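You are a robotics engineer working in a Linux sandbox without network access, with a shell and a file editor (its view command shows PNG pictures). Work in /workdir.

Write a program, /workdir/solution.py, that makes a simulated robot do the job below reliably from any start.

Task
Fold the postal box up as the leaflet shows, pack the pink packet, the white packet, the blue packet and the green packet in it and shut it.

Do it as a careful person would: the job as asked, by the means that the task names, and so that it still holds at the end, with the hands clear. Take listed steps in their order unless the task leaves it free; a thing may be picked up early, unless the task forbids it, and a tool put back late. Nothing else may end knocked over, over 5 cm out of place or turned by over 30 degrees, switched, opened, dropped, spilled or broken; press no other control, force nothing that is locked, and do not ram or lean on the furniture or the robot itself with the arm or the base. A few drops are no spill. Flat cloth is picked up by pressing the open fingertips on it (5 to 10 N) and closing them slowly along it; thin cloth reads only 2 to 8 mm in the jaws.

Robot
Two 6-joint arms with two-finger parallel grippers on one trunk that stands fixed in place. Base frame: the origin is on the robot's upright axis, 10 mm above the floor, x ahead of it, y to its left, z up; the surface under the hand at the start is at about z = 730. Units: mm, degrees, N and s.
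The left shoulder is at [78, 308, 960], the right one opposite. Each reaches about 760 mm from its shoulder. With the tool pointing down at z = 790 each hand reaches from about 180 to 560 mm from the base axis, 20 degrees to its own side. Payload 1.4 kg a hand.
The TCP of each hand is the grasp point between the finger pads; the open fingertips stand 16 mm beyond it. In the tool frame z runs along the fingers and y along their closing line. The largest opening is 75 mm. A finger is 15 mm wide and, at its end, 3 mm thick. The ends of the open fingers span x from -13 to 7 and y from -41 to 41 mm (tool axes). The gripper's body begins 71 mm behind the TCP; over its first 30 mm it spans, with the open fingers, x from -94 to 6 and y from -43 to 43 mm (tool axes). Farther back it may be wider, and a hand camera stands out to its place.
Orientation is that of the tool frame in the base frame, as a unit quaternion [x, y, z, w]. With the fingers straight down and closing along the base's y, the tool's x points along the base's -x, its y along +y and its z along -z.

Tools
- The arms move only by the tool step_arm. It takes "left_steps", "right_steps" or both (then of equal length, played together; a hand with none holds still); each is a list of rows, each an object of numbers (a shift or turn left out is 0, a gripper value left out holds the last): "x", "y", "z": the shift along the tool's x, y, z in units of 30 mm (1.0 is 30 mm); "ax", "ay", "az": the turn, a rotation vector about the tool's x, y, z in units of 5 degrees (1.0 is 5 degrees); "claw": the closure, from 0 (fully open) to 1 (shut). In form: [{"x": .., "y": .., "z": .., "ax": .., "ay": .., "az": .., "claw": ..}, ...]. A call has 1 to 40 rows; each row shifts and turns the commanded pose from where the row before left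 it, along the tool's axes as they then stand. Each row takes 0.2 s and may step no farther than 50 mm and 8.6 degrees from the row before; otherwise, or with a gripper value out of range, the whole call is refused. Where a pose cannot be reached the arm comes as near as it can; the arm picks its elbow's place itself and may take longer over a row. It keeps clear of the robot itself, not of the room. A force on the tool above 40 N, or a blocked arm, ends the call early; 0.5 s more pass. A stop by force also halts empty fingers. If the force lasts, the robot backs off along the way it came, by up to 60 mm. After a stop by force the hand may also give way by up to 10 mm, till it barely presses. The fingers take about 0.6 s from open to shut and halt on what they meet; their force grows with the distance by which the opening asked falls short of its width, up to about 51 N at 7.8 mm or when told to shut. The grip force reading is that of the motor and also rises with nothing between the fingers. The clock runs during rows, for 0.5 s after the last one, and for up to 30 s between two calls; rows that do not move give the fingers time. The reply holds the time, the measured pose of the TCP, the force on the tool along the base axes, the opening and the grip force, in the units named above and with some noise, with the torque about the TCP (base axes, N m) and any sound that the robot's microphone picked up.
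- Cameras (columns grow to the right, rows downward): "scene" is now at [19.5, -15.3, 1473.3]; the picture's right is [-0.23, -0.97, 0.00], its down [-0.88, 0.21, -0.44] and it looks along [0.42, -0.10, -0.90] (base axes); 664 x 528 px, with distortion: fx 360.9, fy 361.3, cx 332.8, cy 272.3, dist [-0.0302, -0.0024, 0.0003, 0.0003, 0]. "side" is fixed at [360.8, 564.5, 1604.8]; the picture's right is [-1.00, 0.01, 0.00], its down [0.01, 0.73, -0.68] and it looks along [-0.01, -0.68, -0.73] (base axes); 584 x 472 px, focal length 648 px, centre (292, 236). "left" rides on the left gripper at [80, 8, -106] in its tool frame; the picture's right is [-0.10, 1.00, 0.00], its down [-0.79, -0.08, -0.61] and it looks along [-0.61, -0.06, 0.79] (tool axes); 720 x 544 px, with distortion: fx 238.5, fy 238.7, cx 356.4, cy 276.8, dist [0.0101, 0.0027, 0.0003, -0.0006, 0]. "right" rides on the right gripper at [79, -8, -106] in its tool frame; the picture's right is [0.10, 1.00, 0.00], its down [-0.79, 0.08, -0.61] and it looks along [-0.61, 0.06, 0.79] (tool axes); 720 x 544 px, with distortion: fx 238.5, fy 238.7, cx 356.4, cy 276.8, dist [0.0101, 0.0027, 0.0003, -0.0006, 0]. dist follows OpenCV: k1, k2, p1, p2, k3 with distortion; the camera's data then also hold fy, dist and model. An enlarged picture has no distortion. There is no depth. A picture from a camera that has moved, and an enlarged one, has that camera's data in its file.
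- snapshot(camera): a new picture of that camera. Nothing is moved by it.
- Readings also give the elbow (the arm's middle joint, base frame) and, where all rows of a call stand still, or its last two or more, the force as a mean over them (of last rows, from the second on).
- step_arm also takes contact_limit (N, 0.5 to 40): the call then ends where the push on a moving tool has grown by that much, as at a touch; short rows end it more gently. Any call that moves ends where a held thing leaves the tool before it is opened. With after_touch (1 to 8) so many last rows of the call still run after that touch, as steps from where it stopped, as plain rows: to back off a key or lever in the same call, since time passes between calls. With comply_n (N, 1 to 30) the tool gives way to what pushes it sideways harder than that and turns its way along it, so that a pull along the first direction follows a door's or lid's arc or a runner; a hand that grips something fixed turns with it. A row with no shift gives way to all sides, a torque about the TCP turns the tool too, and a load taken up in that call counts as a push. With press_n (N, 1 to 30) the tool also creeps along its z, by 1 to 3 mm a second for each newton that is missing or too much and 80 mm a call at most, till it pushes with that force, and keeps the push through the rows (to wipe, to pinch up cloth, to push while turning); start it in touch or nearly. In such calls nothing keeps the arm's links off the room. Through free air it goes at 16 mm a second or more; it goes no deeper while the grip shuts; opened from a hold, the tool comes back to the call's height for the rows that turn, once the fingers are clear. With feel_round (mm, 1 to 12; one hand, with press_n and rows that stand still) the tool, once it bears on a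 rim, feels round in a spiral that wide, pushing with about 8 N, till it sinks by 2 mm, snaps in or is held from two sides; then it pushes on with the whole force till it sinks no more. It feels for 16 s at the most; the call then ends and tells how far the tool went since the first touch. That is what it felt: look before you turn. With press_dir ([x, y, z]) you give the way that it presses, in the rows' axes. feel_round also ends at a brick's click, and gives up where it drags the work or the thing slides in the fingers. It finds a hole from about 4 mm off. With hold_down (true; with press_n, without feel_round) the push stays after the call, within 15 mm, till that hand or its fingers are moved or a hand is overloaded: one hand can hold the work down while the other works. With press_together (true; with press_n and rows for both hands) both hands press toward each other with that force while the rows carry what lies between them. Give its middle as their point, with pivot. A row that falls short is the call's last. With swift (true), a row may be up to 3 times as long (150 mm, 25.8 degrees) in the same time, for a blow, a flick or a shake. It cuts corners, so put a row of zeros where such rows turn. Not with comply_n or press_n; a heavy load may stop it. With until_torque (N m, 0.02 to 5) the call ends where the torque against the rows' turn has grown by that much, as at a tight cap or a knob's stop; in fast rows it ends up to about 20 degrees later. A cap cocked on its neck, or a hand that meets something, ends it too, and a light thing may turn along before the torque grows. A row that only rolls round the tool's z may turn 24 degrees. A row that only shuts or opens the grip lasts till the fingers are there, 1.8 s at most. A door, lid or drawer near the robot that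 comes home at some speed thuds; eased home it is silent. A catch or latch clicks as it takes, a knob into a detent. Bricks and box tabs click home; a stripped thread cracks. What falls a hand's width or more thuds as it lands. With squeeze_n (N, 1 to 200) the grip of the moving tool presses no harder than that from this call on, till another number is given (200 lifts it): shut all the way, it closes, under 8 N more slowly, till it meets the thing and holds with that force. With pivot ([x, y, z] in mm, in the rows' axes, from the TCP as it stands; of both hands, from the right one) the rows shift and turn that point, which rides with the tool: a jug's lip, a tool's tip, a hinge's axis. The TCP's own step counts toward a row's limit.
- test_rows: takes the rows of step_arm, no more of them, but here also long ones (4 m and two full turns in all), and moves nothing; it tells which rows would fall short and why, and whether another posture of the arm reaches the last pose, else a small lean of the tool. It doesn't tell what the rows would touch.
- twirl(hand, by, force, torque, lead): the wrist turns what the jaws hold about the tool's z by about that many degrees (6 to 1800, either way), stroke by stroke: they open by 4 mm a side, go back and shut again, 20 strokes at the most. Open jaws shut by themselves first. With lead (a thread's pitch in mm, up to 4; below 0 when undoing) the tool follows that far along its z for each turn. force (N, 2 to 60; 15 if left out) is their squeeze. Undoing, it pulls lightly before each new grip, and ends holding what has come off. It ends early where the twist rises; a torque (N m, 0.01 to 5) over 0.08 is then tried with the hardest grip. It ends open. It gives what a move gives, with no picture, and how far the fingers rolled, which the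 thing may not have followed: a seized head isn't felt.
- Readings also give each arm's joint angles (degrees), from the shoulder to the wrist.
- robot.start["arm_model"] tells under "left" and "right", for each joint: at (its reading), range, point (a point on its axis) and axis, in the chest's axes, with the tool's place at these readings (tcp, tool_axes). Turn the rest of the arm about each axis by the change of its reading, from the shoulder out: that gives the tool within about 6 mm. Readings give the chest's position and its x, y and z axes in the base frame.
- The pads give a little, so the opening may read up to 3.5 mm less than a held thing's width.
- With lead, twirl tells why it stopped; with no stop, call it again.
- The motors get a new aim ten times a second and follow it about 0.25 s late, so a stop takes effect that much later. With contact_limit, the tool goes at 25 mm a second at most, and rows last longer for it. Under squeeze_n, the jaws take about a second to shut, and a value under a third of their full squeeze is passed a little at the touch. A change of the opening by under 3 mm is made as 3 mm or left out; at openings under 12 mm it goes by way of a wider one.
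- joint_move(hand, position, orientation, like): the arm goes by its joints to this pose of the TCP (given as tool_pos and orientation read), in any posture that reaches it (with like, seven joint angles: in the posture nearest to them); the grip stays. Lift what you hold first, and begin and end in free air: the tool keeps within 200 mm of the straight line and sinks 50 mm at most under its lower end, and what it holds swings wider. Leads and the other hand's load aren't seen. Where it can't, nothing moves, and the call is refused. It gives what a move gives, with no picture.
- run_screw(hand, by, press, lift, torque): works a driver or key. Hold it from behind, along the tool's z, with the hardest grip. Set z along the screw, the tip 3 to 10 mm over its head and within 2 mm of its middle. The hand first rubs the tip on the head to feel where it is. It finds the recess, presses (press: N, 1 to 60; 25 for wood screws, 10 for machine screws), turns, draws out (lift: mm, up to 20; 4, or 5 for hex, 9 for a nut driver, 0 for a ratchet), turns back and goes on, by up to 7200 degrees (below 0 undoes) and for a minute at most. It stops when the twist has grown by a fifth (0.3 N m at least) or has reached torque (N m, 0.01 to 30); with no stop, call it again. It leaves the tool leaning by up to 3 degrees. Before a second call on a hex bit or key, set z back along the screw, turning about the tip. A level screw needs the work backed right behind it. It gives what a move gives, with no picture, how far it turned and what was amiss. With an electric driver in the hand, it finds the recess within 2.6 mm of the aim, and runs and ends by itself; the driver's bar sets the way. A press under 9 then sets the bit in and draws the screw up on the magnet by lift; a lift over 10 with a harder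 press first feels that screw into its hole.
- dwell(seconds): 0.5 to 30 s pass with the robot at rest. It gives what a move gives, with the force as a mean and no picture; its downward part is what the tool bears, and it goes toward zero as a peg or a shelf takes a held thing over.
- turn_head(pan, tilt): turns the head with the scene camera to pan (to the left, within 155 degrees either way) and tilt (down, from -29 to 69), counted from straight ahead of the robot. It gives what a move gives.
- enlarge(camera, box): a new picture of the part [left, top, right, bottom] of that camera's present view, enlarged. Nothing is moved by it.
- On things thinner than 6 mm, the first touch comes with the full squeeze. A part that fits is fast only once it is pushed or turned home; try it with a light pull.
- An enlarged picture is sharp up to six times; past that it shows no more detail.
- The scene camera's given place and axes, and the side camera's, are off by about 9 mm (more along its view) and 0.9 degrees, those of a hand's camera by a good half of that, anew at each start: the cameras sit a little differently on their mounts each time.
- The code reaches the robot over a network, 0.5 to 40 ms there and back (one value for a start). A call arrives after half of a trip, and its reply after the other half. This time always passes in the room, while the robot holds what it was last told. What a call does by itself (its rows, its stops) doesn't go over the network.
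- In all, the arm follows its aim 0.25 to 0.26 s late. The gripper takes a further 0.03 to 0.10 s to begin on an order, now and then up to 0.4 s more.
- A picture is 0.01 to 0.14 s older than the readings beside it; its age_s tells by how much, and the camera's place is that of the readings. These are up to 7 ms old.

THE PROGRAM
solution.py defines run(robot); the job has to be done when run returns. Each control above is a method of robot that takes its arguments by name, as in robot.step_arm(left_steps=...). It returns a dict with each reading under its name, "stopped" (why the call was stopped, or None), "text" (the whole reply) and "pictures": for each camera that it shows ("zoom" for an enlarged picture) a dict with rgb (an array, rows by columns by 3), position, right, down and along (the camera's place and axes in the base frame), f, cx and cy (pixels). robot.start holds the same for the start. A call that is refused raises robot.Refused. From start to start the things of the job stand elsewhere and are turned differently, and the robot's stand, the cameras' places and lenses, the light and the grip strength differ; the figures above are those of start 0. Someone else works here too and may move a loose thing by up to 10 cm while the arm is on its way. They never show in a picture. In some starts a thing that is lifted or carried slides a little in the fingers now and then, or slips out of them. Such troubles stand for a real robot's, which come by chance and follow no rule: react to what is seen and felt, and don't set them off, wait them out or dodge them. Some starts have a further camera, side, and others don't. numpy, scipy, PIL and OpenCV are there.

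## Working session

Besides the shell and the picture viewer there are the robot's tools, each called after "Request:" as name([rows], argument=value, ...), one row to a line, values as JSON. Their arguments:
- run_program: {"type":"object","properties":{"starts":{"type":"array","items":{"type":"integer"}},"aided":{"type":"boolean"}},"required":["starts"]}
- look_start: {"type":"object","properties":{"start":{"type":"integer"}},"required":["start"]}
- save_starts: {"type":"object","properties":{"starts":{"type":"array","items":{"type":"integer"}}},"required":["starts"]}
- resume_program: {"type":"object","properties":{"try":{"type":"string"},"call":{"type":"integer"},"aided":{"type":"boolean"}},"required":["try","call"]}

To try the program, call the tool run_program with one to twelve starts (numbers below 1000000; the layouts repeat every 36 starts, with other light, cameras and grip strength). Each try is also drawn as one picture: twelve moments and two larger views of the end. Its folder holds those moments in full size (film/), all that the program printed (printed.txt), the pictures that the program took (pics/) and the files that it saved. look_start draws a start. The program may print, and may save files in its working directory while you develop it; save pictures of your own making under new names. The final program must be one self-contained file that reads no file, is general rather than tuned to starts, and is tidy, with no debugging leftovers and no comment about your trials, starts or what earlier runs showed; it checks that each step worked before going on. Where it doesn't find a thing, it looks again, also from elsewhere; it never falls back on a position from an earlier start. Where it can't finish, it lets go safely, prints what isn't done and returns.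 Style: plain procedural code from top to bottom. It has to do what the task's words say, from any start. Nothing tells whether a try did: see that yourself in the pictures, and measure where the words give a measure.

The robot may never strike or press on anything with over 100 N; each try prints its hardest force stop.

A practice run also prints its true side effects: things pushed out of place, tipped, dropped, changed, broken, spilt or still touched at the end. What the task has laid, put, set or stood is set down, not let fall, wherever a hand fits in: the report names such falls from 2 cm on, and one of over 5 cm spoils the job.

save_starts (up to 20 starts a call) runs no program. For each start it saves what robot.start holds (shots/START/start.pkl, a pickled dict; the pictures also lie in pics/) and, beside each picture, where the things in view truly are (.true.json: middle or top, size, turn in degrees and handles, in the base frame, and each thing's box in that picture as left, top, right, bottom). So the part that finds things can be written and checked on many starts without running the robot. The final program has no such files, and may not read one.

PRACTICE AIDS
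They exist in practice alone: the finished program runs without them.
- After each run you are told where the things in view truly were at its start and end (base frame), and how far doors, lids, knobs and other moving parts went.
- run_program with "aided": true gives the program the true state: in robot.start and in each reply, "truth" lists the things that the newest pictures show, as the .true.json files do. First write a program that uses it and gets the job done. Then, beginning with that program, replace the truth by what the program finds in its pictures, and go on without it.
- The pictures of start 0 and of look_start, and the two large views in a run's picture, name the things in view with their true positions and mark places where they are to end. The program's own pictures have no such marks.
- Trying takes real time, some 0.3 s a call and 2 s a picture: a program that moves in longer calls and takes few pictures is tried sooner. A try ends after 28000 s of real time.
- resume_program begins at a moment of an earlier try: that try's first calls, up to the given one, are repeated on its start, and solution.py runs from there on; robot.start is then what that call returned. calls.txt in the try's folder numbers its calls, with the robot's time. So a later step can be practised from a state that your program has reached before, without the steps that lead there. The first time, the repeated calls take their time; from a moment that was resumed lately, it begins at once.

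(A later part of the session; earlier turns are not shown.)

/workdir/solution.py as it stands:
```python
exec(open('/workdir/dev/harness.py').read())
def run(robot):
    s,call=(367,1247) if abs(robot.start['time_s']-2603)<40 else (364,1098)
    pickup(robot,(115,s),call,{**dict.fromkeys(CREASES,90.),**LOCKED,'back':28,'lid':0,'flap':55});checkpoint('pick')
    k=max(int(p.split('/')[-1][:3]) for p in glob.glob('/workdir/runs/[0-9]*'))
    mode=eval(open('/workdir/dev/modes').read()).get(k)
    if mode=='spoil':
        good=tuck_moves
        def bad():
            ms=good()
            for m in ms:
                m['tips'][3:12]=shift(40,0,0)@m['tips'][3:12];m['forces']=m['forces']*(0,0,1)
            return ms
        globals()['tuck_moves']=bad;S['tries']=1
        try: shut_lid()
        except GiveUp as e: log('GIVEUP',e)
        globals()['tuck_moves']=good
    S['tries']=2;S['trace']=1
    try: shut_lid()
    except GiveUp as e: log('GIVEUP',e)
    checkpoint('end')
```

Request:
resume_program(try="115_start367", call=1247, aided=true)

```text
start 367: the program ran to its end; ended at 2860 s after 149 calls; force stops 0; side effects: none; picture: runs/136_start367/film.png
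truly, at the start (base frame, mm): postal box middle [323.0, -207.0, 732.0], turned 140.0 degrees; packet middle [535.0, 127.0, 743.0], turned -148.0 degrees; postal box inside top [322.0, -209.0, 733.0], turned 140.0 degrees; packet middle [624.0, -134.0, 740.0], turned -82.0 degrees; packet middle [468.0, 40.0, 741.0], turned 106.0 degrees; packet middle [547.0, -32.0, 744.0], turned 170.0 degrees; postal box right front ear middle [300.0, -33.0, 732.0], turned to -0.0 degrees (shut 90.0, open 0.0); postal box left side middle [423.0, -292.0, 732.0], turned to 0.0 degrees (shut 90.0, open 0.0); postal box back wall middle [249.0, -296.0, 732.0], turned to -0.0 degrees (shut 90.0, open 0.0); postal box right side middle [224.0, -123.0, 732.0], turned to 0.0 degrees (shut 90.0, open 0.0); postal box left back ear middle [348.0, -380.0, 732.0], turned to 0.0 degrees (shut 90.0, open 0.0); postal box front wall middle [398.0, -119.0, 732.0], turned to -0.0 degrees (shut 90.0, open 0.0); postal box inner wall middle [433.0, -78.0, 732.0], turned to 0.0 degrees (shut 90.0, open 0.0); postal box wall top middle [416.0, -98.0, 732.0], turned to -0.0 degrees (shut 90.0, open 0.0); postal box left front ear middle [499.0, -202.0, 732.0], turned to -0.0 degrees (shut 90.0, open 0.0); postal box right back ear middle [149.0, -211.0, 732.0], turned to 0.0 degrees (shut 90.0, open 0.0)
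truly, at the end (base frame, mm): postal box middle [501.0, -27.0, 732.0], turned 158.0 degrees; packet middle [469.0, 9.0, 746.0], turned 159.0 degrees; postal box inside top [500.0, -28.0, 733.0], turned 158.0 degrees; packet middle [439.0, -58.0, 743.0], turned -22.0 degrees; packet middle [550.0, -26.0, 744.0], turned -21.0 degrees; packet middle [529.0, -90.0, 747.0], turned 159.0 degrees; postal box leaflet middle [556.0, -479.0, 863.0], turned -134.0 degrees
truly, parts that move: postal box right front ear turns from 90 (shut) to 0 (open) degrees: -0 at the start, -0 to -0 on the way, -0 at the end; postal box left side turns from 90 (shut) to 0 (open) degrees: 0 at the start, 0 to 89.6 on the way, 89.6 at the end; postal box back wall turns from 90 (shut) to 0 (open) degrees: -0 at the start, -0 to 90.5 on the way, 87.5 at the end; postal box right side turns from 90 (shut) to 0 (open) degrees: 0 at the start, 0 to 90 on the way, 89.9 at the end; postal box left back ear turns from 90 (shut) to 0 (open) degrees: 0 at the start, 0 to 91.5 on the way, 89.8 at the end; postal box front wall turns from 90 (shut) to 0 (open) degrees: -0 at the start, -0 to 89.5 on the way, 89.5 at the end; postal box inner wall turns from 90 (shut) to 0 (open) degrees: 0 at the start, 0 to 99.5 on the way, 99.3 at the end; postal box wall top turns from 90 (shut) to 0 (open) degrees: -0 at the start, -0 to 79.7 on the way, 79.7 at the end
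```

Request:
resume_program(try="115_start364", call=1098, aided=true)

```text
start 364: the program ran to its end; ended at 2602 s after 152 calls; force stops 0; side effects: none; picture: runs/137_start364/film.png
truly, at the start (base frame, mm): postal box middle [329.0, -224.0, 738.0], turned 128.0 degrees; packet middle [633.0, 78.0, 750.0], turned -13.0 degrees; postal box inside top [327.0, -225.0, 740.0], turned 128.0 degrees; packet middle [530.0, -27.0, 746.0], turned -97.0 degrees; packet middle [600.0, -155.0, 747.0], turned 167.0 degrees; packet middle [720.0, -71.0, 751.0], turned 6.0 degrees; postal box right front ear middle [342.0, -49.0, 738.0], turned to -0.0 degrees (shut 90.0, open 0.0); postal box right side middle [249.0, -121.0, 738.0], turned to 0.0 degrees (shut 90.0, open 0.0); postal box back wall middle [237.0, -295.0, 738.0], turned to -0.0 degrees (shut 90.0, open 0.0); postal box left side middle [409.0, -327.0, 738.0], turned to 0.0 degrees (shut 90.0, open 0.0); postal box front wall middle [420.0, -153.0, 738.0], turned to -0.0 degrees (shut 90.0, open 0.0); postal box left back ear middle [317.0, -398.0, 738.0], turned to 0.0 degrees (shut 90.0, open 0.0); postal box wall top middle [442.0, -137.0, 738.0], turned to -0.0 degrees (shut 90.0, open 0.0); postal box right back ear middle [158.0, -191.0, 738.0], turned to 0.0 degrees (shut 90.0, open 0.0); postal box left front ear middle [501.0, -255.0, 738.0], turned to -0.0 degrees (shut 90.0, open 0.0); postal box inner wall middle [463.0, -120.0, 738.0], turned to 0.0 degrees (shut 90.0, open 0.0)
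truly, at the end (base frame, mm): postal box middle [518.0, -45.0, 738.0], turned 155.0 degrees; packet middle [490.0, -4.0, 753.0], turned -26.0 degrees; postal box inside top [517.0, -47.0, 740.0], turned 155.0 degrees; packet middle [566.0, -41.0, 749.0], turned 154.0 degrees; packet middle [458.0, -70.0, 750.0], turned 148.0 degrees; packet middle [542.0, -110.0, 754.0], turned -26.0 degrees; postal box leaflet middle [604.0, -489.0, 869.0], turned -148.0 degrees
truly, parts that move: postal box right front ear turns from 90 (shut) to 0 (open) degrees: -0 at the start, -0 to -0 on the way, -0 at the end; postal box right side turns from 90 (shut) to 0 (open) degrees: 0 at the start, 0 to 89.8 on the way, 89.7 at the end; postal box back wall turns from 90 (shut) to 0 (open) degrees: -0 at the start, -0 to 90.5 on the way, 88.5 at the end; postal box left side turns from 90 (shut) to 0 (open) degrees: 0 at the start, 0 to 89.5 on the way, 89.5 at the end; postal box front wall turns from 90 (shut) to 0 (open) degrees: -0 at the start, -0 to 89.5 on the way, 89.5 at the end; postal box left back ear turns from 90 (shut) to 0 (open) degrees: 0 at the start, 0 to 91.4 on the way, 91.3 at the end; postal box wall top turns from 90 (shut) to 0 (open) degrees: -0 at the start, -0 to 81 on the way, 81 at the end; postal box right back ear turns from 90 (shut) to 0 (open) degrees: 0 at the start, 0 to 90.1 on the way, 89.5 at the end
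```

Request:
resume_program(try="115_start367", call=1247, aided=true)

```text
start 367: the program ran to its end; ended at 2737 s after 82 calls; force stops 0; side effects: none; picture: runs/138_start367/film.png
truly, at the start (base frame, mm): postal box middle [323.0, -207.0, 732.0], turned 140.0 degrees; packet middle [535.0, 127.0, 743.0], turned -148.0 degrees; postal box inside top [322.0, -209.0, 733.0], turned 140.0 degrees; packet middle [624.0, -134.0, 740.0], turned -82.0 degrees; packet middle [468.0, 40.0, 741.0], turned 106.0 degrees; packet middle [547.0, -32.0, 744.0], turned 170.0 degrees; postal box right front ear middle [300.0, -33.0, 732.0], turned to -0.0 degrees (shut 90.0, open 0.0); postal box left side middle [423.0, -292.0, 732.0], turned to 0.0 degrees (shut 90.0, open 0.0); postal box back wall middle [249.0, -296.0, 732.0], turned to -0.0 degrees (shut 90.0, open 0.0); postal box right side middle [224.0, -123.0, 732.0], turned to 0.0 degrees (shut 90.0, open 0.0); postal box left back ear middle [348.0, -380.0, 732.0], turned to 0.0 degrees (shut 90.0, open 0.0); postal box front wall middle [398.0, -119.0, 732.0], turned to -0.0 degrees (shut 90.0, open 0.0); postal box inner wall middle [433.0, -78.0, 732.0], turned to 0.0 degrees (shut 90.0, open 0.0); postal box wall top middle [416.0, -98.0, 732.0], turned to -0.0 degrees (shut 90.0, open 0.0); postal box left front ear middle [499.0, -202.0, 732.0], turned to -0.0 degrees (shut 90.0, open 0.0); postal box right back ear middle [149.0, -211.0, 732.0], turned to 0.0 degrees (shut 90.0, open 0.0)
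truly, at the end (base frame, mm): postal box middle [509.0, -25.0, 732.0], turned 158.0 degrees; packet middle [476.0, 8.0, 746.0], turned 159.0 degrees; postal box inside top [508.0, -27.0, 733.0], turned 158.0 degrees; packet middle [447.0, -57.0, 743.0], turned -22.0 degrees; packet middle [556.0, -27.0, 744.0], turned -21.0 degrees; packet middle [536.0, -89.0, 747.0], turned 159.0 degrees; postal box leaflet middle [556.0, -479.0, 863.0], turned -134.0 degrees
truly, parts that move: postal box right front ear turns from 90 (shut) to 0 (open) degrees: -0 at the start, -0 to -0 on the way, -0 at the end; postal box left side turns from 90 (shut) to 0 (open) degrees: 0 at the start, 0 to 89.6 on the way, 89.6 at the end; postal box back wall turns from 90 (shut) to 0 (open) degrees: -0 at the start, -0 to 90.5 on the way, 87.5 at the end; postal box right side turns from 90 (shut) to 0 (open) degrees: 0 at the start, 0 to 90 on the way, 89.9 at the end; postal box left back ear turns from 90 (shut) to 0 (open) degrees: 0 at the start, 0 to 91.1 on the way, 89.6 at the end; postal box front wall turns from 90 (shut) to 0 (open) degrees: -0 at the start, -0 to 89.5 on the way, 89.5 at the end; postal box inner wall turns from 90 (shut) to 0 (open) degrees: 0 at the start, 0 to 99.5 on the way, 99.3 at the end; postal box wall top turns from 90 (shut) to 0 (open) degrees: -0 at the start, -0 to 79.8 on the way, 79.8 at the end
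```

```bash
cd /workdir/dev && ./tk 136 137 138; cat dryall; cat an
```

```text
== 136
[1256] shut right 40.3
[1314] look [493. -45.  68.] err [0.7 1.1 0. ] 0.82 1.00 back 50/50 lid 50/51 flap 43/45 LW 90/86
[1314] GIVEUP the lid does not stay shut
[1314] shut right 41.4
[1354] 3 back 90/85 lid 66/73 flap 52/44  | err 2 1 0 | F -2 -1 -5 w 75 1 | box 2 -1 -0 0
[1356] 4 back 90/85 lid 66/74 flap 72/58  | err 4 1 -3 | F -4 -1 -5 w 75 1 | box 2 -1 -0 0
[1358] STOPPED stopped in row 2 (left hand): the held thing left the tool; the commanded pose is now the measured one
[1359] 5 back 90/83 lid 66/66 flap 90/87  | err -15 -1 11 | F -3 -1 -5 w 67 2 | box 2 -3 -1 0
[1361] STOPPED stopped in row 2 (left hand): the held thing left the tool; the commanded pose is now the measured one
[1362] 6 back 90/83 lid 66/65 flap 108/96  | err -11 -3 12 | F -3 -3 -11 w 62 8 | box 2 -4 -2 0
[1364] STOPPED stopped in row 3 (left hand): the held thing left the tool; the commanded pose is now the measured one
[1365] 7 back 90/85 lid 68/71 flap 110/118  | err -9 -4 2 | F -1 -1 -7 w 58 4 | box 1 -6 -2 0
[1367] 8 back 90/87 lid 72/81 flap 106/112  | err 3 2 -9 | F -1 2 -1 w 57 3 | box 7 -1 -0 0
[1369] 9 back 90/87 lid 77/84 flap 106/112  | err 3 3 -6 | F -2 1 -1 w 57 3 | box 7 0 -0 0
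[1371] 10 back 90/87 lid 81/87 flap 106/111  | err 1 5 -4 | F -2 1 -1 w 58 4 | box 6 2 -0 0
[1373] 10 back 90/87 lid 81/87 flap 106/110  | err 0 4 -2 | F -2 1 1 w 57 4 | box 4 1 -0 0
[1375] 11 back 90/87 lid 82/89 flap 90/90  | err -1 5 -6 | F 1 0 -2 w 74 0 | box 9 1 -0 0
[1387] look [496. -31.  68.] err [1.  1.8 0.3] 0.91 1.00 back 88/88 lid 91/95 flap 55/85 RW 78/88 LBE 86/90
[1392] press [48.1 21.8 47. ]
[1396] look [495. -32.  68.] err [0.8 2.  0.3] 0.91 1.00 lid 91/95 flap 55/85 RW 112/88 LBE 84/90 LW 89/88
== 137
[1107] shut right 40.3
[1165] look [506. -52.  64.] err [0.8 1.  0.2] 0.83 1.00 back 50/49 lid 51/51 flap 44/47
[1165] GIVEUP the lid does not stay shut
[1165] shut right 36.5
[1209] 3 back 90/85 lid 66/73 flap 52/47  | err 2 2 -1 | F -1 -1 -1 w 75 1 | box 2 -1 -0 0
[1211] 4 back 90/85 lid 66/74 flap 72/64  | err 1 3 -2 | F -4 -1 -3 w 75 1 | box 2 -1 -0 0
[1213] STOPPED stopped in row 2 (left hand): the held thing left the tool; the commanded pose is now the measured one
[1214] 5 back 90/84 lid 66/71 flap 90/97  | err -12 3 0 | F -3 -1 -5 w 66 3 | box 0 -1 -0 0
[1216] STOPPED stopped in row 2 (left hand): the held thing left the tool; the commanded pose is now the measured one
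[1217] 6 back 90/84 lid 66/69 flap 108/109  | err -11 2 5 | F -2 -2 -5 w 62 2 | box -0 -2 -0 0
[1219] 7 back 90/85 lid 68/73 flap 110/123  | err -8 1 -2 | F -1 -1 -4 w 58 2 | box 7 -3 1 0
[1221] 8 back 90/85 lid 72/76 flap 106/123  | err -8 -0 0 | F 0 0 -1 w 58 3 | box 7 -4 1 0
[1223] 9 back 90/86 lid 77/79 flap 106/122  | err -6 -0 2 | F 0 -1 -3 w 59 5 | box 7 -4 1 0
[1225] 10 back 90/86 lid 81/80 flap 106/122  | err -5 -1 8 | F 1 -2 -6 w 59 7 | box 7 -4 1 0
[1227] 10 back 90/86 lid 81/81 flap 106/121  | err -5 -0 5 | F 1 -2 -9 w 59 9 | box 7 -4 1 0
[1229] 11 back 90/87 lid 82/88 flap 90/90  | err -6 2 -5 | F 2 0 -3 w 75 0 | box 9 -2 1 0
[1241] look [511. -42.  64.] err [ 0.5  0.8 -0.3] 0.91 1.00 back 91/89 lid 89/93 flap 56/87 RBE 84/90 RW 78/88 LBE 86/91
[1246] press [55.2 22.7 48.7]
[1250] look [512. -42.  64.] err [ 0.3  1.5 -0.4] 0.92 1.00 lid 89/94 flap 56/86 RW 78/88 LBE 86/91 LW 90/88
== 138
[1256] shut right 39.8
[1297] 3 back 90/90 lid 63/65 flap 60/56  | err 4 1 -0 | F -1 1 0 w 69 0 | box -1 -3 -0 0
[1299] 4 back 90/90 lid 61/67 flap 78/70  | err -2 2 -2 | F -2 0 -0 w 63 1 | box -0 -3 -0 0
[1301] 5 back 90/90 lid 60/68 flap 92/80  | err 2 1 -4 | F -4 0 -0 w 58 1 | box -0 -3 -0 0
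[1303] 6 back 90/89 lid 61/69 flap 105/94  | err 1 1 -1 | F -5 -1 -3 w 58 2 | box -0 -3 -0 0
[1304] 7 back 90/88 lid 66/76 flap 106/96  | err 1 1 -3 | F -5 1 1 w 58 2 | box -0 -3 -0 0
[1305] 8 back 90/87 lid 72/79 flap 106/96  | err -1 2 1 | F -6 -1 -2 w 58 3 | box -0 -3 -0 0
[1306] 9 back 90/87 lid 77/85 flap 106/96  | err -1 2 -3 | F -5 -0 -1 w 58 2 | box -0 -3 -0 0
[1307] 10 back 90/87 lid 81/87 flap 106/96  | err -1 2 -2 | F -5 -1 -1 w 58 2 | box -0 -3 -0 0
[1308] 10 back 90/87 lid 81/88 flap 106/96  | err -1 1 -2 | F -4 -0 1 w 58 2 | box -0 -3 -0 0
[1310] 11 back 90/87 lid 82/88 flap 90/93  | err -7 6 -6 | F 2 -1 -4 w 75 0 | box 6 -0 1 1
[1320] look [503. -30.  67.] err [ 0.3  2.  -0.1] 0.91 1.00 back 89/88 lid 91/95 flap 55/85 RBE 84/89 RW 78/88 LBE 86/90
[1325] press [53.3 20.5 48.6]
[1329] look [503. -30.  67.] err [ 0.4  1.9 -0.1] 0.91 1.00 lid 91/95 flap 55/85 RBE 84/89 RW 79/88 LBE 86/90 LW 87/88
#!/bin/bash
cd /workdir; export OMP_NUM_THREADS=1 OPENBLAS_NUM_THREADS=1
echo "$@" | xargs -n1 -P2 timeout 500 python3 dev/dry.py L 2>&1 | sort -n | tail -40
#!/usr/bin/env python3
# anomalies per start: dev/an run
import sys,glob,re
from collections import Counter
for d in sorted(glob.glob(f'/workdir/runs/{int(sys.argv[1]):03d}_start*')):
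    o=open(d+'/o.txt').read();out=[]
    for i,part in enumerate(re.split(r'DONE \d+.*\n',o)):
        c=Counter();x=[]
        for l in part.split('\n'):
            w=l.split()
            if len(w)<2: continue
            n=w[0][1:-1]
            if w[1] in('lift','nip','push','lead','roll','shut','tow','aside','draw','fetch','grip','rail','seat'): c[w[1]]+=1
            if w[1]=='tow' and 'None' in l: x.append('towNONE@'+n)
            if w[1]=='grip' and not 35<float(w[-1])<52: x.append(f'grip{w[-1]}@{n}')
            if w[1]=='put' and not 35<float(w[3])<52 and not x[-1:]==[] and not x[-1].startswith('grip'): x.append(f'lost@{n}')
            if w[1]=='way' and 'False' in l: x.append('noway@'+n)
            if w[1]=='STOPPED' and 'left the tool' not in l and 'short by 0.0' not in l: x.append(('F'+re.search(r'at (\d+) N',l)[1] if 'force' in l else 'meet' if 'meet' in l else 'block' if 'block' in l else 'reach')+'@'+n)
            if w[1]=='TEXT' and 'thud' in l: x.append('THUD@'+n)
            if w[1]=='place' and float(l.split(']')[2].split()[0])<0 and i!=8: x.append('place'+l.split(']')[2].split()[0]+'@'+n)
            if w[1]=='look':
                e=re.search(r'err (\[.*?\]|False) (\S+) (\S+) ?(.*)',l);v=[abs(float(t)) for t in e[1].strip('[]').split()] if e[1]!='False' else [0]
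                if max(v)>3.5: x.append(f'ERR{max(v):.0f}@{n}')
                if float(e[2])<.7: x.append(f'low{e[2]}@{n}')
                for k,a,b in re.findall(r'(\w+) (-?\d+)/(-?\d+)',e[4]):
                    if abs(int(a)-int(b))>15 and k not in('top','inner'): x.append(f'{k}{a}/{b}@{n}')
        if c or x: out.append(f'{i}:'+''.join(f'{k[:2]}{v}' for k,v in c.items())+(' '+' '.join(x[:8]) if x else ''))
    print(d[14:].replace('_start',' '),'OK' if 'DONE 9' in o else o.strip().split('\n')[-2][:70],'|',' '.join(out))
```

```bash
cd /workdir; ls; ls dev | head -100; cat dev/whole.py; cat dev/dryall; nproc
```

```text
dev
pics
runs
shots
solution.py
src
start0
a.png
an
b.png
base0.py
build.py
c.png
cal25.pkl
cal25b.pkl
cases.py
do
dry.py
dryall
e_.py
ed.py
ends.py
exp.py
fakesurvey.py
h_fold_earpush.py
h_fold_hook.py
harness.py
hinges.py
k_job_earpush.py
kin0.py
lastz.py
looks.py
m0.png
m1.png
m2.png
modes
mont.py
o
ortho.py
ov.py
ov2.py
q_.py
rebuild.py
rect.py
s
src_063
src_088
src_090
src_094
src_098
src_108
src_109
src_110
src_112
src_115
src_120
steps.py
summ.py
sv_0.pkl
sv_1.pkl
sv_10.pkl
sv_11.pkl
sv_12.pkl
sv_13.pkl
sv_14.pkl
sv_15.pkl
sv_16.pkl
sv_17.pkl
sv_18.pkl
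sv_19.pkl
sv_2.pkl
sv_20.pkl
sv_21.pkl
sv_22.pkl
sv_23.pkl
sv_24.pkl
sv_25.pkl
sv_26.pkl
sv_27.pkl
sv_28.pkl
sv_29.pkl
sv_3.pkl
sv_30.pkl
sv_31.pkl
sv_32.pkl
sv_33.pkl
sv_34.pkl
sv_35.pkl
sv_4.pkl
sv_5.pkl
sv_6.pkl
sv_7.pkl
sv_8.pkl
sv_9.pkl
t.py
t1.py
t2.py
t3.py
t_back.py
t_calls.py
t_crease.py
t_find.py
t_folds.py
t_hold.py
t_jump.py
t_lid.py
t_map.py
exec(open('/workdir/dev/harness.py').read())
def run(robot): job(robot)
#!/bin/bash
cd /workdir; export OMP_NUM_THREADS=1 OPENBLAS_NUM_THREADS=1
echo "$@" | xargs -n1 -P2 timeout 500 python3 dev/dry.py L 2>&1 | sort -n | tail -40
2
```

```bash
cd /workdir; cp dev/whole.py solution.py; time dev/dryall $(seq 0 35)
```

```text
Still running in the background as job /tmp/bash_jobs.1000/355e07c2c7f1 (pid 8987).
```

```bash
cd /workdir; cat src/k_job.py; diff -r dev/src_115 src | head -300
```

```text
# ---------------------------------------------------------------- the job, step by step

def springs_back_to(bent):
    """About where a crease comes to rest after it was bent that far."""
    return max(0.6 * (bent - 13), 0)


def survey(robot):
    """The arms are measured against the blank, so all is done again if that was moved meanwhile."""
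    wake(robot)
    for attempt in range(4):
        S["cal"] = dict.fromkeys(SIDE, CAL_MEAN)
        find_blank()
        if robot.start.get("truth") is not None: S.pop("T", 0); S["T"] = S["box"] @ inv(gather([])[1])
        leaflet = find_leaflet()
        spot_packets("scene", PACKETS)
        map_table(leaflet, scene_picture())
        measured = all(calibrate(hand, attempt) for hand in SIDE)
        view, _ = fit_view(box_picture(), inv(S["scene"]) @ S["box"], (24, 16, 10, 6, 4, 3))
        moved = flat_numbers(inv(S["box"]) @ S["scene"] @ view)
        log("moved", moved * 10)
        if measured and norm(moved * (1, 1, 3)) < 3:
            look_at_packets()
            spots = MAP[(S["table"] > 50) & (S["clear"] > 49) & (MAP[..., 0] > 230)]
            S["spots"] = spots[sight_gaps(S["scene"], spots, BODY) > 12]
            return
    raise GiveUp("the hands' cameras cannot be matched with the flat box")


def with_less_roll(make, roll):
    """As long as the box cannot be towed, moves in which the hand rolls less have to do where the full ones are out of reach."""
    return [{**move, "cost": move["cost"] + 2 * less} for less in ((0,) if standing_walls() else (0, 9, 17)) for move in make(roll - less)]


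def twin_angle(name):
    """The other angle at which a panel shows the scene camera much the same outline."""
    _, out, up = carry(inv(S["box"] @ crease_frame(name)), S["scene"][:3, 3])
    return S["folds"][name] - 2 * np.degrees(np.arctan2(out, up))


def fold_up(name, least, wanted):
    """Lift a panel off the table and over-bend it until it stays at about the wanted angle."""
    misses = 0
    for _ in range(24):
        if (now := S["folds"][name]) >= least:
            return
        if now < 29 + 5 * (misses % 3):
            moves = with_less_roll(partial(lift_moves, name, (-1.6, -1.2, -2.6)[misses % 3]), 44)
            lift(move := {**arrange(lambda: choose(moves)), "seat": misses % 2 and now < 10})
            S["folds"][name] = 0.75 * now + 18
        else:
            moves = with_less_roll(partial(nip_moves, name, min(wanted / 0.6 + 18 + 6 * misses, 150 if "side" in name else 175)), 36)
            nip(move := {**arrange(lambda: choose(moves)), "linger": 6 * ("side" in name and now > 45)})
            S["folds"][name] = max(springs_back_to(move["folds"][name].max() - 9), now)
        look(name)
        misses = 0 if S["folds"][name] > now + 8 else misses + 1
        least -= 1.5 * (now > 0.8 * least and misses > 0)
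        if misses > 1:
            S["shunned"].append((move["hand"], move["path"][2]))
        if misses % 3 == 2 and min(S["folds"][name], twin_angle(name)) > 4:
            S["folds"][name] = twin_angle(name)
    raise GiveUp(f"the {name} does not stay up")


def fold_ear(name, more=0):
    """Push or twist an ear in, whichever suits the arms better. A back ear has to go farther, or its corner wedges the rising wall."""
    least, end = (82 + more, 157) if "back" in name else (71 + more, 147)
    holds = floor_holds(grid((-170, -50, 50, 120), (-40, 40)), 10)
    for tries in range(8):
        if (now := S["folds"][name]) > least - 1.5 * tries:
            return
        end = min(end + 4 * (now > 64), 163)
        pushes = ear_moves(name, end)
        twists = [{**move, "cost": move["cost"] + less / 3} for less in (0, 30, 60) if not less or springs_back_to(end - less) > now + 30
                  for move in twist_moves(name, end - less)]
        move = arrange(lambda: best_found(choose(moves, holds) for moves in (pushes, twists)), 20)
        if lead_panel(move) if "squeeze" in move else push(move):
            S["folds"][name] = springs_back_to(move["folds"][name].max())
        look(name)
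        if S["folds"][name] < min(now + 10, 64):
            S["shunned"].append((move["hand"], move["path"][3]))
    raise GiveUp(f"the {name} does not stay in")


def square_sides():
    """A side that leans out holds its ears too high. A grip from above stands it up again."""
    for name in ("left side", "right side"):
        if S["folds"][name] < 76:
            tow(arrange(lambda: choose(tow_moves([name], [EYE])), 10))
            look(name)


def fold_sides():
    """The side that is easier to reach comes first; the box can then be towed by it."""
    ratings = {name: (choose(with_less_roll(partial(lift_moves, name, -1.6), 44)) or {"score": -99})["score"] for name in ("right side", "left side")}
    for name in sorted(ratings, key=ratings.get, reverse=True):
        fold_up(name, 81, 85)


def fold_front():
    """Each round does what the three creases call for next, until both tabs were heard to click and the wall stands.
    Where rolling the wall over is not enough, the other hand presses on its top as well."""
    holds, rails = floor_holds(grid((-55, -25), (-40, 0, 40)), 18), rail_holds((-55, 55, -85, 85), (0, -18, -33))
    depths, rolled = cycle((0.5, -0.5, 2)), False
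    for _ in range(S.get("tries", 12)):
        front, top, inner = (S["folds"][name] for name in ("front", "top", "inner"))
        creased = top + inner >= 55
        if front < 60:
            square_sides()
            for name in ("left front ear", "right front ear"):
                fold_ear(name, -9)
        if front < 30 and not creased:
            fold_up("inner", 12 - 2 * front - top, 18)
            moves = raise_moves()
            push(arrange(lambda: choose(moves, holds), 10))
            S["folds"].update(RAISED)
        elif not creased:
            moves = crease_moves(next(depths))
            if lead_panel(arrange(lambda: choose(moves, holds), 12)):
                S["folds"].update(CREASED)
        else:
            moves = roll_moves() if front < 78 else front_moves([(68, z, 0, 40, 0, 0, 90, 90, 90) for z in (85, 14)])
            roll_front(rolled and try_arrange(lambda: with_rail(moves, holds, rails), 10) or arrange(lambda: choose(moves, holds), 15))
            S["folds"].update(SPRUNG)
            rolled = True
        look("front", "inner", others=[LOCKED if creased else CREASED])
        if S["folds"]["top"] + S["folds"]["inner"] < 55 or front < 30 and not creased:
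            S["folds"].update({name: min(S["folds"][name], RAISED[name]) for name in ("top", "inner")})
        if S["folds"]["front"] > 82 and S["clicks"] < 2:
            take_hold(hold := choose(rail_holds((0, -30, 30), [0])))
            log("rail", hold and here(hold["hand"]), S["robot"].folds.get("top"))
            leave_hold(hold)
            look("front", "inner", others=[SPRUNG])
        if S["folds"]["front"] > 82 and S["clicks"] >= 2:
            break
    if S["folds"]["front"] < 82:
        raise GiveUp("the front wall's tabs do not lock")
    S["locked"] = LOCKED


def fold_lid_parts():
    """The wings and the flap are creased while the lid still lies flat, where it can be pressed on."""
    fold_up("flap", 55, 63)
    for name in ("right wing", "left wing"):
        fold_up(name, 86, 95)


def fold_back():
    """The lid is hoisted until a fingertip has room under it, and then pushed up."""
    holds = floor_holds(grid((0, 20, 45), (-30, 0, 30)), 14, {"back": 90, "lid": 18})
    for tries in range(7):
        back, lid = S["folds"]["back"], S["folds"]["lid"]
        for name in ("left back ear", "right back ear"):
            fold_ear(name, -12 if back > 14 else 3 if lid > back + 15 else -5)
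        if back > 20 - tries:
            return
        if carry(crease_frame("lid"), (0, 155, 0))[2] < 38 - 2 * tries:
            moves = hoist_moves(42)
            lead_panel(arrange(lambda: choose(moves, holds), 15))
            S["folds"].update(back=9, lid=7)
        else:
            moves = back_moves()
            push(arrange(lambda: choose(moves, holds), 0))
            S["folds"]["back"] = 27
        look("back", "lid", others=[{"back": 5, "lid": 30}])
    raise GiveUp("the back wall does not come up")


def pack(name):
    """A packet that cannot be carried into the box from where it lies is laid elsewhere first, or drawn nearer if no hand can take it."""
    for _ in range(12):
        look("back")
        look_at_packets()
        if is_packed(name):
            return
        if move := try_arrange(lambda: choose(carry_moves(name, free_slots(name), (0,))), 5, name):
            carry_packet(move)
        elif move := try_arrange(lambda: choose(take_moves(name)), -45, name) and fetch_move(name):
            log("fetch", name, flat_numbers(S["packets"][name]), move["hand"], flat_numbers(S["box"] @ move["goal"]), round(move["score"]))
            carry_packet(move)
        elif move := try_arrange(lambda: choose(draw_moves(name)), 5, name):
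            draw_packet(move)
        else:
            return


def pack_all():
    """A packet that cannot be got at waits until the others are out of its way."""
    for _ in range(3):
        for name in PACKETS:
            if not is_packed(name):
                pack(name)
    if left := [name for name in PACKETS if not is_packed(name)]:
        raise GiveUp(f"no hand gets the {' or the '.join(left)} packet into the box")


def shut_lid():
    """Once the flap is behind the front wall, the lid is pressed home until it lies level."""
    for _ in range(S.get("tries", 7)):
        if S["folds"]["back"] + S["folds"]["lid"] < 164:
            swings = swing_moves(), stop_holds(1, {"back": 90, "lid": 62})
            tucks = tuck_moves(), stop_holds(-1, {"back": 90, "lid": 62})
            shut(swing := arrange(lambda: plan_shutting(swings, tucks), 5))
            S["shunned"].append((swing["tuck"]["hand"], swing["tuck"]["path"][5]))
            look("back", "lid", "flap", others=[AJAR])
        else:
            presses = floor_holds(grid([50], (-20, 0, 20)), 6, height=44)
            take_hold(press := arrange(lambda: choose(presses), 0))
            level = tip_pose(press["hand"])[2, 3] < 55
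            log("press", here(press["hand"]))
            leave_hold(press)
            look("lid", "left wing", "right wing", others=[AJAR])
            if level and S["folds"]["back"] + S["folds"]["lid"] > 175.5 and min(S["folds"]["left wing"], S["folds"]["right wing"]) > 35:
                return
    raise GiveUp("the lid does not stay shut")


def let_go():
    """Open the hands, and take them up and away."""
    for hand in SIDE:
        try:
            set_jaws(hand, min(S["width"][hand] + 20, 75))
            if tip_pose(hand)[2, 3] < 120:
                slide(hand, shift(0, 0, 60) @ tip_pose(hand), 8)
            park(hand)
        except (GiveUp, S["robot"].Refused) as trouble:
            print(f"The {hand} arm stays where it is: {trouble}")


def list_steps():
    return [("fold the sides up", fold_sides),
            *[(f"fold the {name} in", partial(fold_ear, name)) for name in ("left front ear", "right front ear", "left back ear", "right back ear")],
            ("roll the front wall over the ears", fold_front),
            ("fold the lid's flap and wings", fold_lid_parts),
            ("fold the back wall up", fold_back),
            ("pack the packets", pack_all),
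            ("shut the lid", shut_lid)]


def run(robot):
    steps = list_steps()
    try:
        survey(robot)
        while steps:
            S["shunned"] = []
            steps[0][1]()
            del steps[0]
        print("The box is folded, packed and shut.")
    except (GiveUp, robot.Refused) as trouble:
        let_go()
        print(f"Stopped because {trouble}. Not done: " + ", ".join(words for words, _ in steps) + ".")
diff -r dev/src_115/b_box.py src/b_box.py
8a9
> AJAR = {"back": 50, "lid": 45, "flap": 50}
diff -r dev/src_115/d_move.py src/d_move.py
73c73
<         if carrying or not left_at or resumed > 4:
---
>         if carrying or not left_at:
75c75
<         todo = todo[min(int(left_at.group(1)), len(part)) - 1:]
---
>         todo = todo[np.clip(int(left_at[1]), 1, len(part)) - (resumed < 3):]
diff -r dev/src_115/h_fold.py src/h_fold.py
9c9
< def floor_holds(places, press=16.0, folds=None):
---
> def floor_holds(places, press, folds=None, height=CARD):
13c13
<         tip = shift(x, y, CARD + 6) @ turn(2, heading) @ turn(0, roll) @ pointing(0, lean)
---
>         tip = shift(x, y, height + 6) @ turn(2, heading) @ turn(0, roll) @ pointing(0, lean)
501,507c501,511
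<     A step: the lid's angle, the other fingertip's place along and under the lid, the opening, and the push on the lid."""
<     steps = [(50, 205, 24, 75, 0), (61, 205, 24, 75, 0), (68, 205, 24, 75, 1.6), (68, 188, 24, 66, 1.6), (68, 180, 24, 61, 1.6),
<              (68, 173, 24, 56, 1.6), (69, 167, 24, 56, 1.6), (73, 167, 24, 56, 1.8), (77, 167, 23, 56, 1.8), (80.5, 168, 21, 56, 1.8),
<              (82, 187, 18, 75, 2.7), (84, 194, 8, 75, 4), (86, 202, -3, 75, 4), (88.5, 210, -6, 75, 4), (89, 210, -6, 75, 4),
<              (89, 210, -6, 75, 0), (60, 210, -6, 75, 0)]
<     lid, along, under, width, down = np.array(steps).T
<     flap = np.maximum(np.degrees(np.arctan2(under, along - 174.4)), S["folds"]["flap"])
---
>     A lid that has been shut before would sink away from the other fingertip, so that finger's pad then leads the flap's edge.
>     A step: the angles of lid and flap, that fingertip's place beyond and below the edge, the opening, and the push on the lid."""
>     by_tip = [(50, 0, 10, -10, 75, 0), (61, 0, 10, -10, 75, 0), (67, 0, 9, -4, 75, 1.6), (63, 60, -3.5, -2, 69, 1.6),
>               (61, 78, -2, -6, 63, 1.2), (60, 92, 0, -7, 58, 0.8), (61, 105, 2, -7, 58, 0.8), (66, 106, 2.5, -7.5, 58, 1)]
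>     by_pad = [(50, 0, 13, 0, 75, 0), (61, 0, 13, 4, 75, 0), (67, 0, 10, 7.5, 75, 1.4), (66, 52, -7, 7.5, 75, 1.2),
>               (66, 72, -6.5, 7, 73, 1), (66, 90, -6.5, 6.5, 67, 1), (66, 108, -5, 5.5, 61.5, 1), (68, 110, 0, -1, 58, 1.2)]
>     ending = [(72, 106, 3, -9, 58, 1.2), (77, 106, 4, -12, 58, 1.4), (81, 106, 5, -15.5, 58, 1.8), (82, 90, 13, -22, 75, 2.7),
>               (84, 90, 17, -32, 75, 4), (87, 90, 21, -44, 75, 4), (89, 90, 24, -46, 75, 4), (89, 90, 24, -46, 75, 0), (60, 90, 32, -46, 75, 0)]
>     lid, flap, beyond, below, width, down = np.array((by_pad if S["folds"]["lid"] > 25 and S["folds"]["flap"] < 66 else by_tip) + ending).T
>     flap = np.maximum(flap, S["folds"]["flap"])
>     along, under = 174.4 + 40 * np.cos(np.radians(flap)) + beyond, 40 * np.sin(np.radians(flap)) + below
512c516
<     forces = frames[:, :3, 2] * down[:, None] - frames[:, :3, 1] * (crease_moment("flap", flap) / 27 * (lid < 81))[:, None]
---
>     forces = frames[:, :3, 2] * down[:, None] - frames[:, :3, 1] * (crease_moment("flap", flap) / 42 * (lid < 82))[:, None]
514c518
<                       folds={"back": 90 + 0 * lid, "lid": np.r_[62, 62, lid[2:-1], 90], "flap": flap})
---
>                       folds={"back": 90 + 0 * lid, "lid": np.r_[62, 62, lid[2:-1], 90], "flap": flap}, slack=30)
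549c553
<         if bear_through(tuck, 3, 9):
---
>         if bear_through(tuck, 3, 10):
551,553c555,560
<             bear_through({**tuck, "hold": None}, 10, 14)
<         go_through(tuck, 15, 16, 5)
<         S["folds"].update(lid=90, flap=88)
---
>             bear_through({**tuck, "hold": None, "lead": 0.0}, 11, 14)
>             go_through(tuck, 15, 16, 5)
>             S["folds"].update(lid=90, flap=88)
>         else:
>             set_jaws(tuck["hand"], 75)
>             slide(tuck["hand"], S["box"] @ shift([(40, 0, 35), (45, 0, 100)]) @ tuck["tips"][5], 4)
diff -r dev/src_115/k_job.py src/k_job.py
143c143
<     fold_up("flap", 50, 58)
---
>     fold_up("flap", 55, 63)
198,204c198,214
<     for _ in range(S.get("tries", 4)):
<         swings = swing_moves(), stop_holds(1, {"back": 90, "lid": 62})
<         tucks = tuck_moves(), stop_holds(-1, {"back": 90, "lid": 70})
<         shut(arrange(lambda: plan_shutting(swings, tucks), 5))
<         look("back", "lid", "flap", others=[{"back": 50, "lid": 40, "flap": 58}])
<         if S["folds"]["back"] + S["folds"]["lid"] > 174:
<             return
---
>     """Once the flap is behind the front wall, the lid is pressed home until it lies level."""
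>     for _ in range(S.get("tries", 7)):
>         if S["folds"]["back"] + S["folds"]["lid"] < 164:
>             swings = swing_moves(), stop_holds(1, {"back": 90, "lid": 62})
>             tucks = tuck_moves(), stop_holds(-1, {"back": 90, "lid": 62})
>             shut(swing := arrange(lambda: plan_shutting(swings, tucks), 5))
>             S["shunned"].append((swing["tuck"]["hand"], swing["tuck"]["path"][5]))
>             look("back", "lid", "flap", others=[AJAR])
>         else:
>             presses = floor_holds(grid([50], (-20, 0, 20)), 6, height=44)
>             take_hold(press := arrange(lambda: choose(presses), 0))
>             level = tip_pose(press["hand"])[2, 3] < 55
>             log("press", here(press["hand"]))
>             leave_hold(press)
>             look("lid", "left wing", "right wing", others=[AJAR])
>             if level and S["folds"]["back"] + S["folds"]["lid"] > 175.5 and min(S["folds"]["left wing"], S["folds"]["right wing"]) > 35:
>                 return
```

```bash
cat /tmp/bash_jobs.1000/355e07c2c7f1/stdout; ps aux | grep dry.py | head; cat /workdir/dev/dry.py
```

```text
agent     8993  0.0  0.0   3528  2412 ?        S    01:52   0:00 xargs -n1 -P2 timeout 500 python3 dev/dry.py L
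agent     9236  0.0  0.0   7696  3248 ?        S    02:11   0:00 timeout 500 python3 dev/dry.py L 19
agent     9250  0.0  0.0   7696  3244 ?        S    02:11   0:00 timeout 500 python3 dev/dry.py L 20
agent     9276  0.0  0.0   4320  2620 ?        S    02:12   0:00 grep dry.py
# dry run against a kinematic stand-in: dry.py [nchars] runs solution.py; dry.py L 3 4 5 runs the job on layouts
import os,sys,time
src=open('/workdir/solution.py').read()
exec(src);exec(open('/workdir/dev/fakesurvey.py').read())
class Fake:
    Refused=RuntimeError
    start={'truth':[]}
    def __init__(s): s.p=None;s.sq=200
    def rep(s):
        if s.p is None: s.p={h:foot(h)@arm_frames(h,S['q'][h])[-1] for h in SIDE};s.w=dict(S['width'])
        r={'stopped':None,'text':'','truth':[],'pictures':{}}
        for h in SIDE:
            q=arm_joints(h,inv(foot(h))@s.p[h]);assert np.isfinite(q).all(),'unreachable'
            r.update({h+'_tool_pos':s.p[h][:3,3],h+'_orientation':Rotation.from_matrix(s.p[h][:3,:3]).as_quat(),h+'_joint angles':np.insert(q,2,0),h+'_width':s.w[h],h+'_finger_force':0,h+'_ft_force':np.zeros(3)})
        return r
    def step_arm(s,**k):
        s.rep()
        for h in SIDE:
            rows=k.get(h+'_steps') or []
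            assert len(rows)<=40
            for r in rows:
                if 'squeeze_n' in k: s.sq=k['squeeze_n']
                if 'claw' in r: s.w[h]=max(75*(1-r['claw']),42 if s.sq==16 else 2.3)
            if rows: s.p[h]=foot(h)@arm_frames(h,S['want'][h])[-1]
        return s.rep()
    def __getattr__(s,n): return lambda **k:s.rep()
def look(*a,others=()):
    park(*SIDE)
    if LOCKED in others: S['folds'].update(LOCKED)
def look_at_packets(): park(*SIDE)
def calibrate(h): return True
def lies_there(m): park(OTHER[m['hand']]);begin_move(m);return True
def seat_tabs(*a): S['clicks']=2
_bt=bear_through
def bear_through(*a,**k): return _bt(*a,**k) or bool(k.get('sinking'))
_dp=draw_packet
def draw_packet(m): _dp(m);S['packets'][m['name']]=shift((S['box']@(m['tips'][-2]-m['tips'][2]))[:3,3])@S['packets'][m['name']]
def survey(robot): fake_survey(LAYOUT);mkspots();S["locked"]={}
LAYOUT=int(os.environ.get('FROM',26))
if sys.argv[1:2]==['L']:
    for LAYOUT in map(int,sys.argv[2:]):
        os.makedirs(f'/tmp/dry/{LAYOUT}',exist_ok=True);os.chdir(f'/tmp/dry/{LAYOUT}');t=time.time();S.clear()
        job(Fake());o=open('o.txt').read().split('\n')
        sc=[(float(l.split()[3]),l.split()[1]) for l in o if l.split()[1:2] and l.split()[1] in('lift','nip','push','lead','roll','shut')]
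        print(LAYOUT,round(time.time()-t),'s',*[f"{k} {sum(' '+k+' ' in l for l in o)}" for k in('place','tow','aside','draw')],'low',*[f'{k}{v:.0f}' for v,k in sorted(sc)[:3]],'|',o[-3][:60] if 'GIVEUP' in o[-3] else 'ok',[l.split()[2] for l in o if 'DONE' in l][-1:],flush=True)
else:
    os.makedirs('/tmp/dry',exist_ok=True);os.chdir('/tmp/dry');t=time.time()
    try: run(Fake())
    finally: print(open('o.txt').read()[-int(sys.argv[1]) if len(sys.argv)>1 else -1500:],'dry time',round(time.time()-t,1))
```

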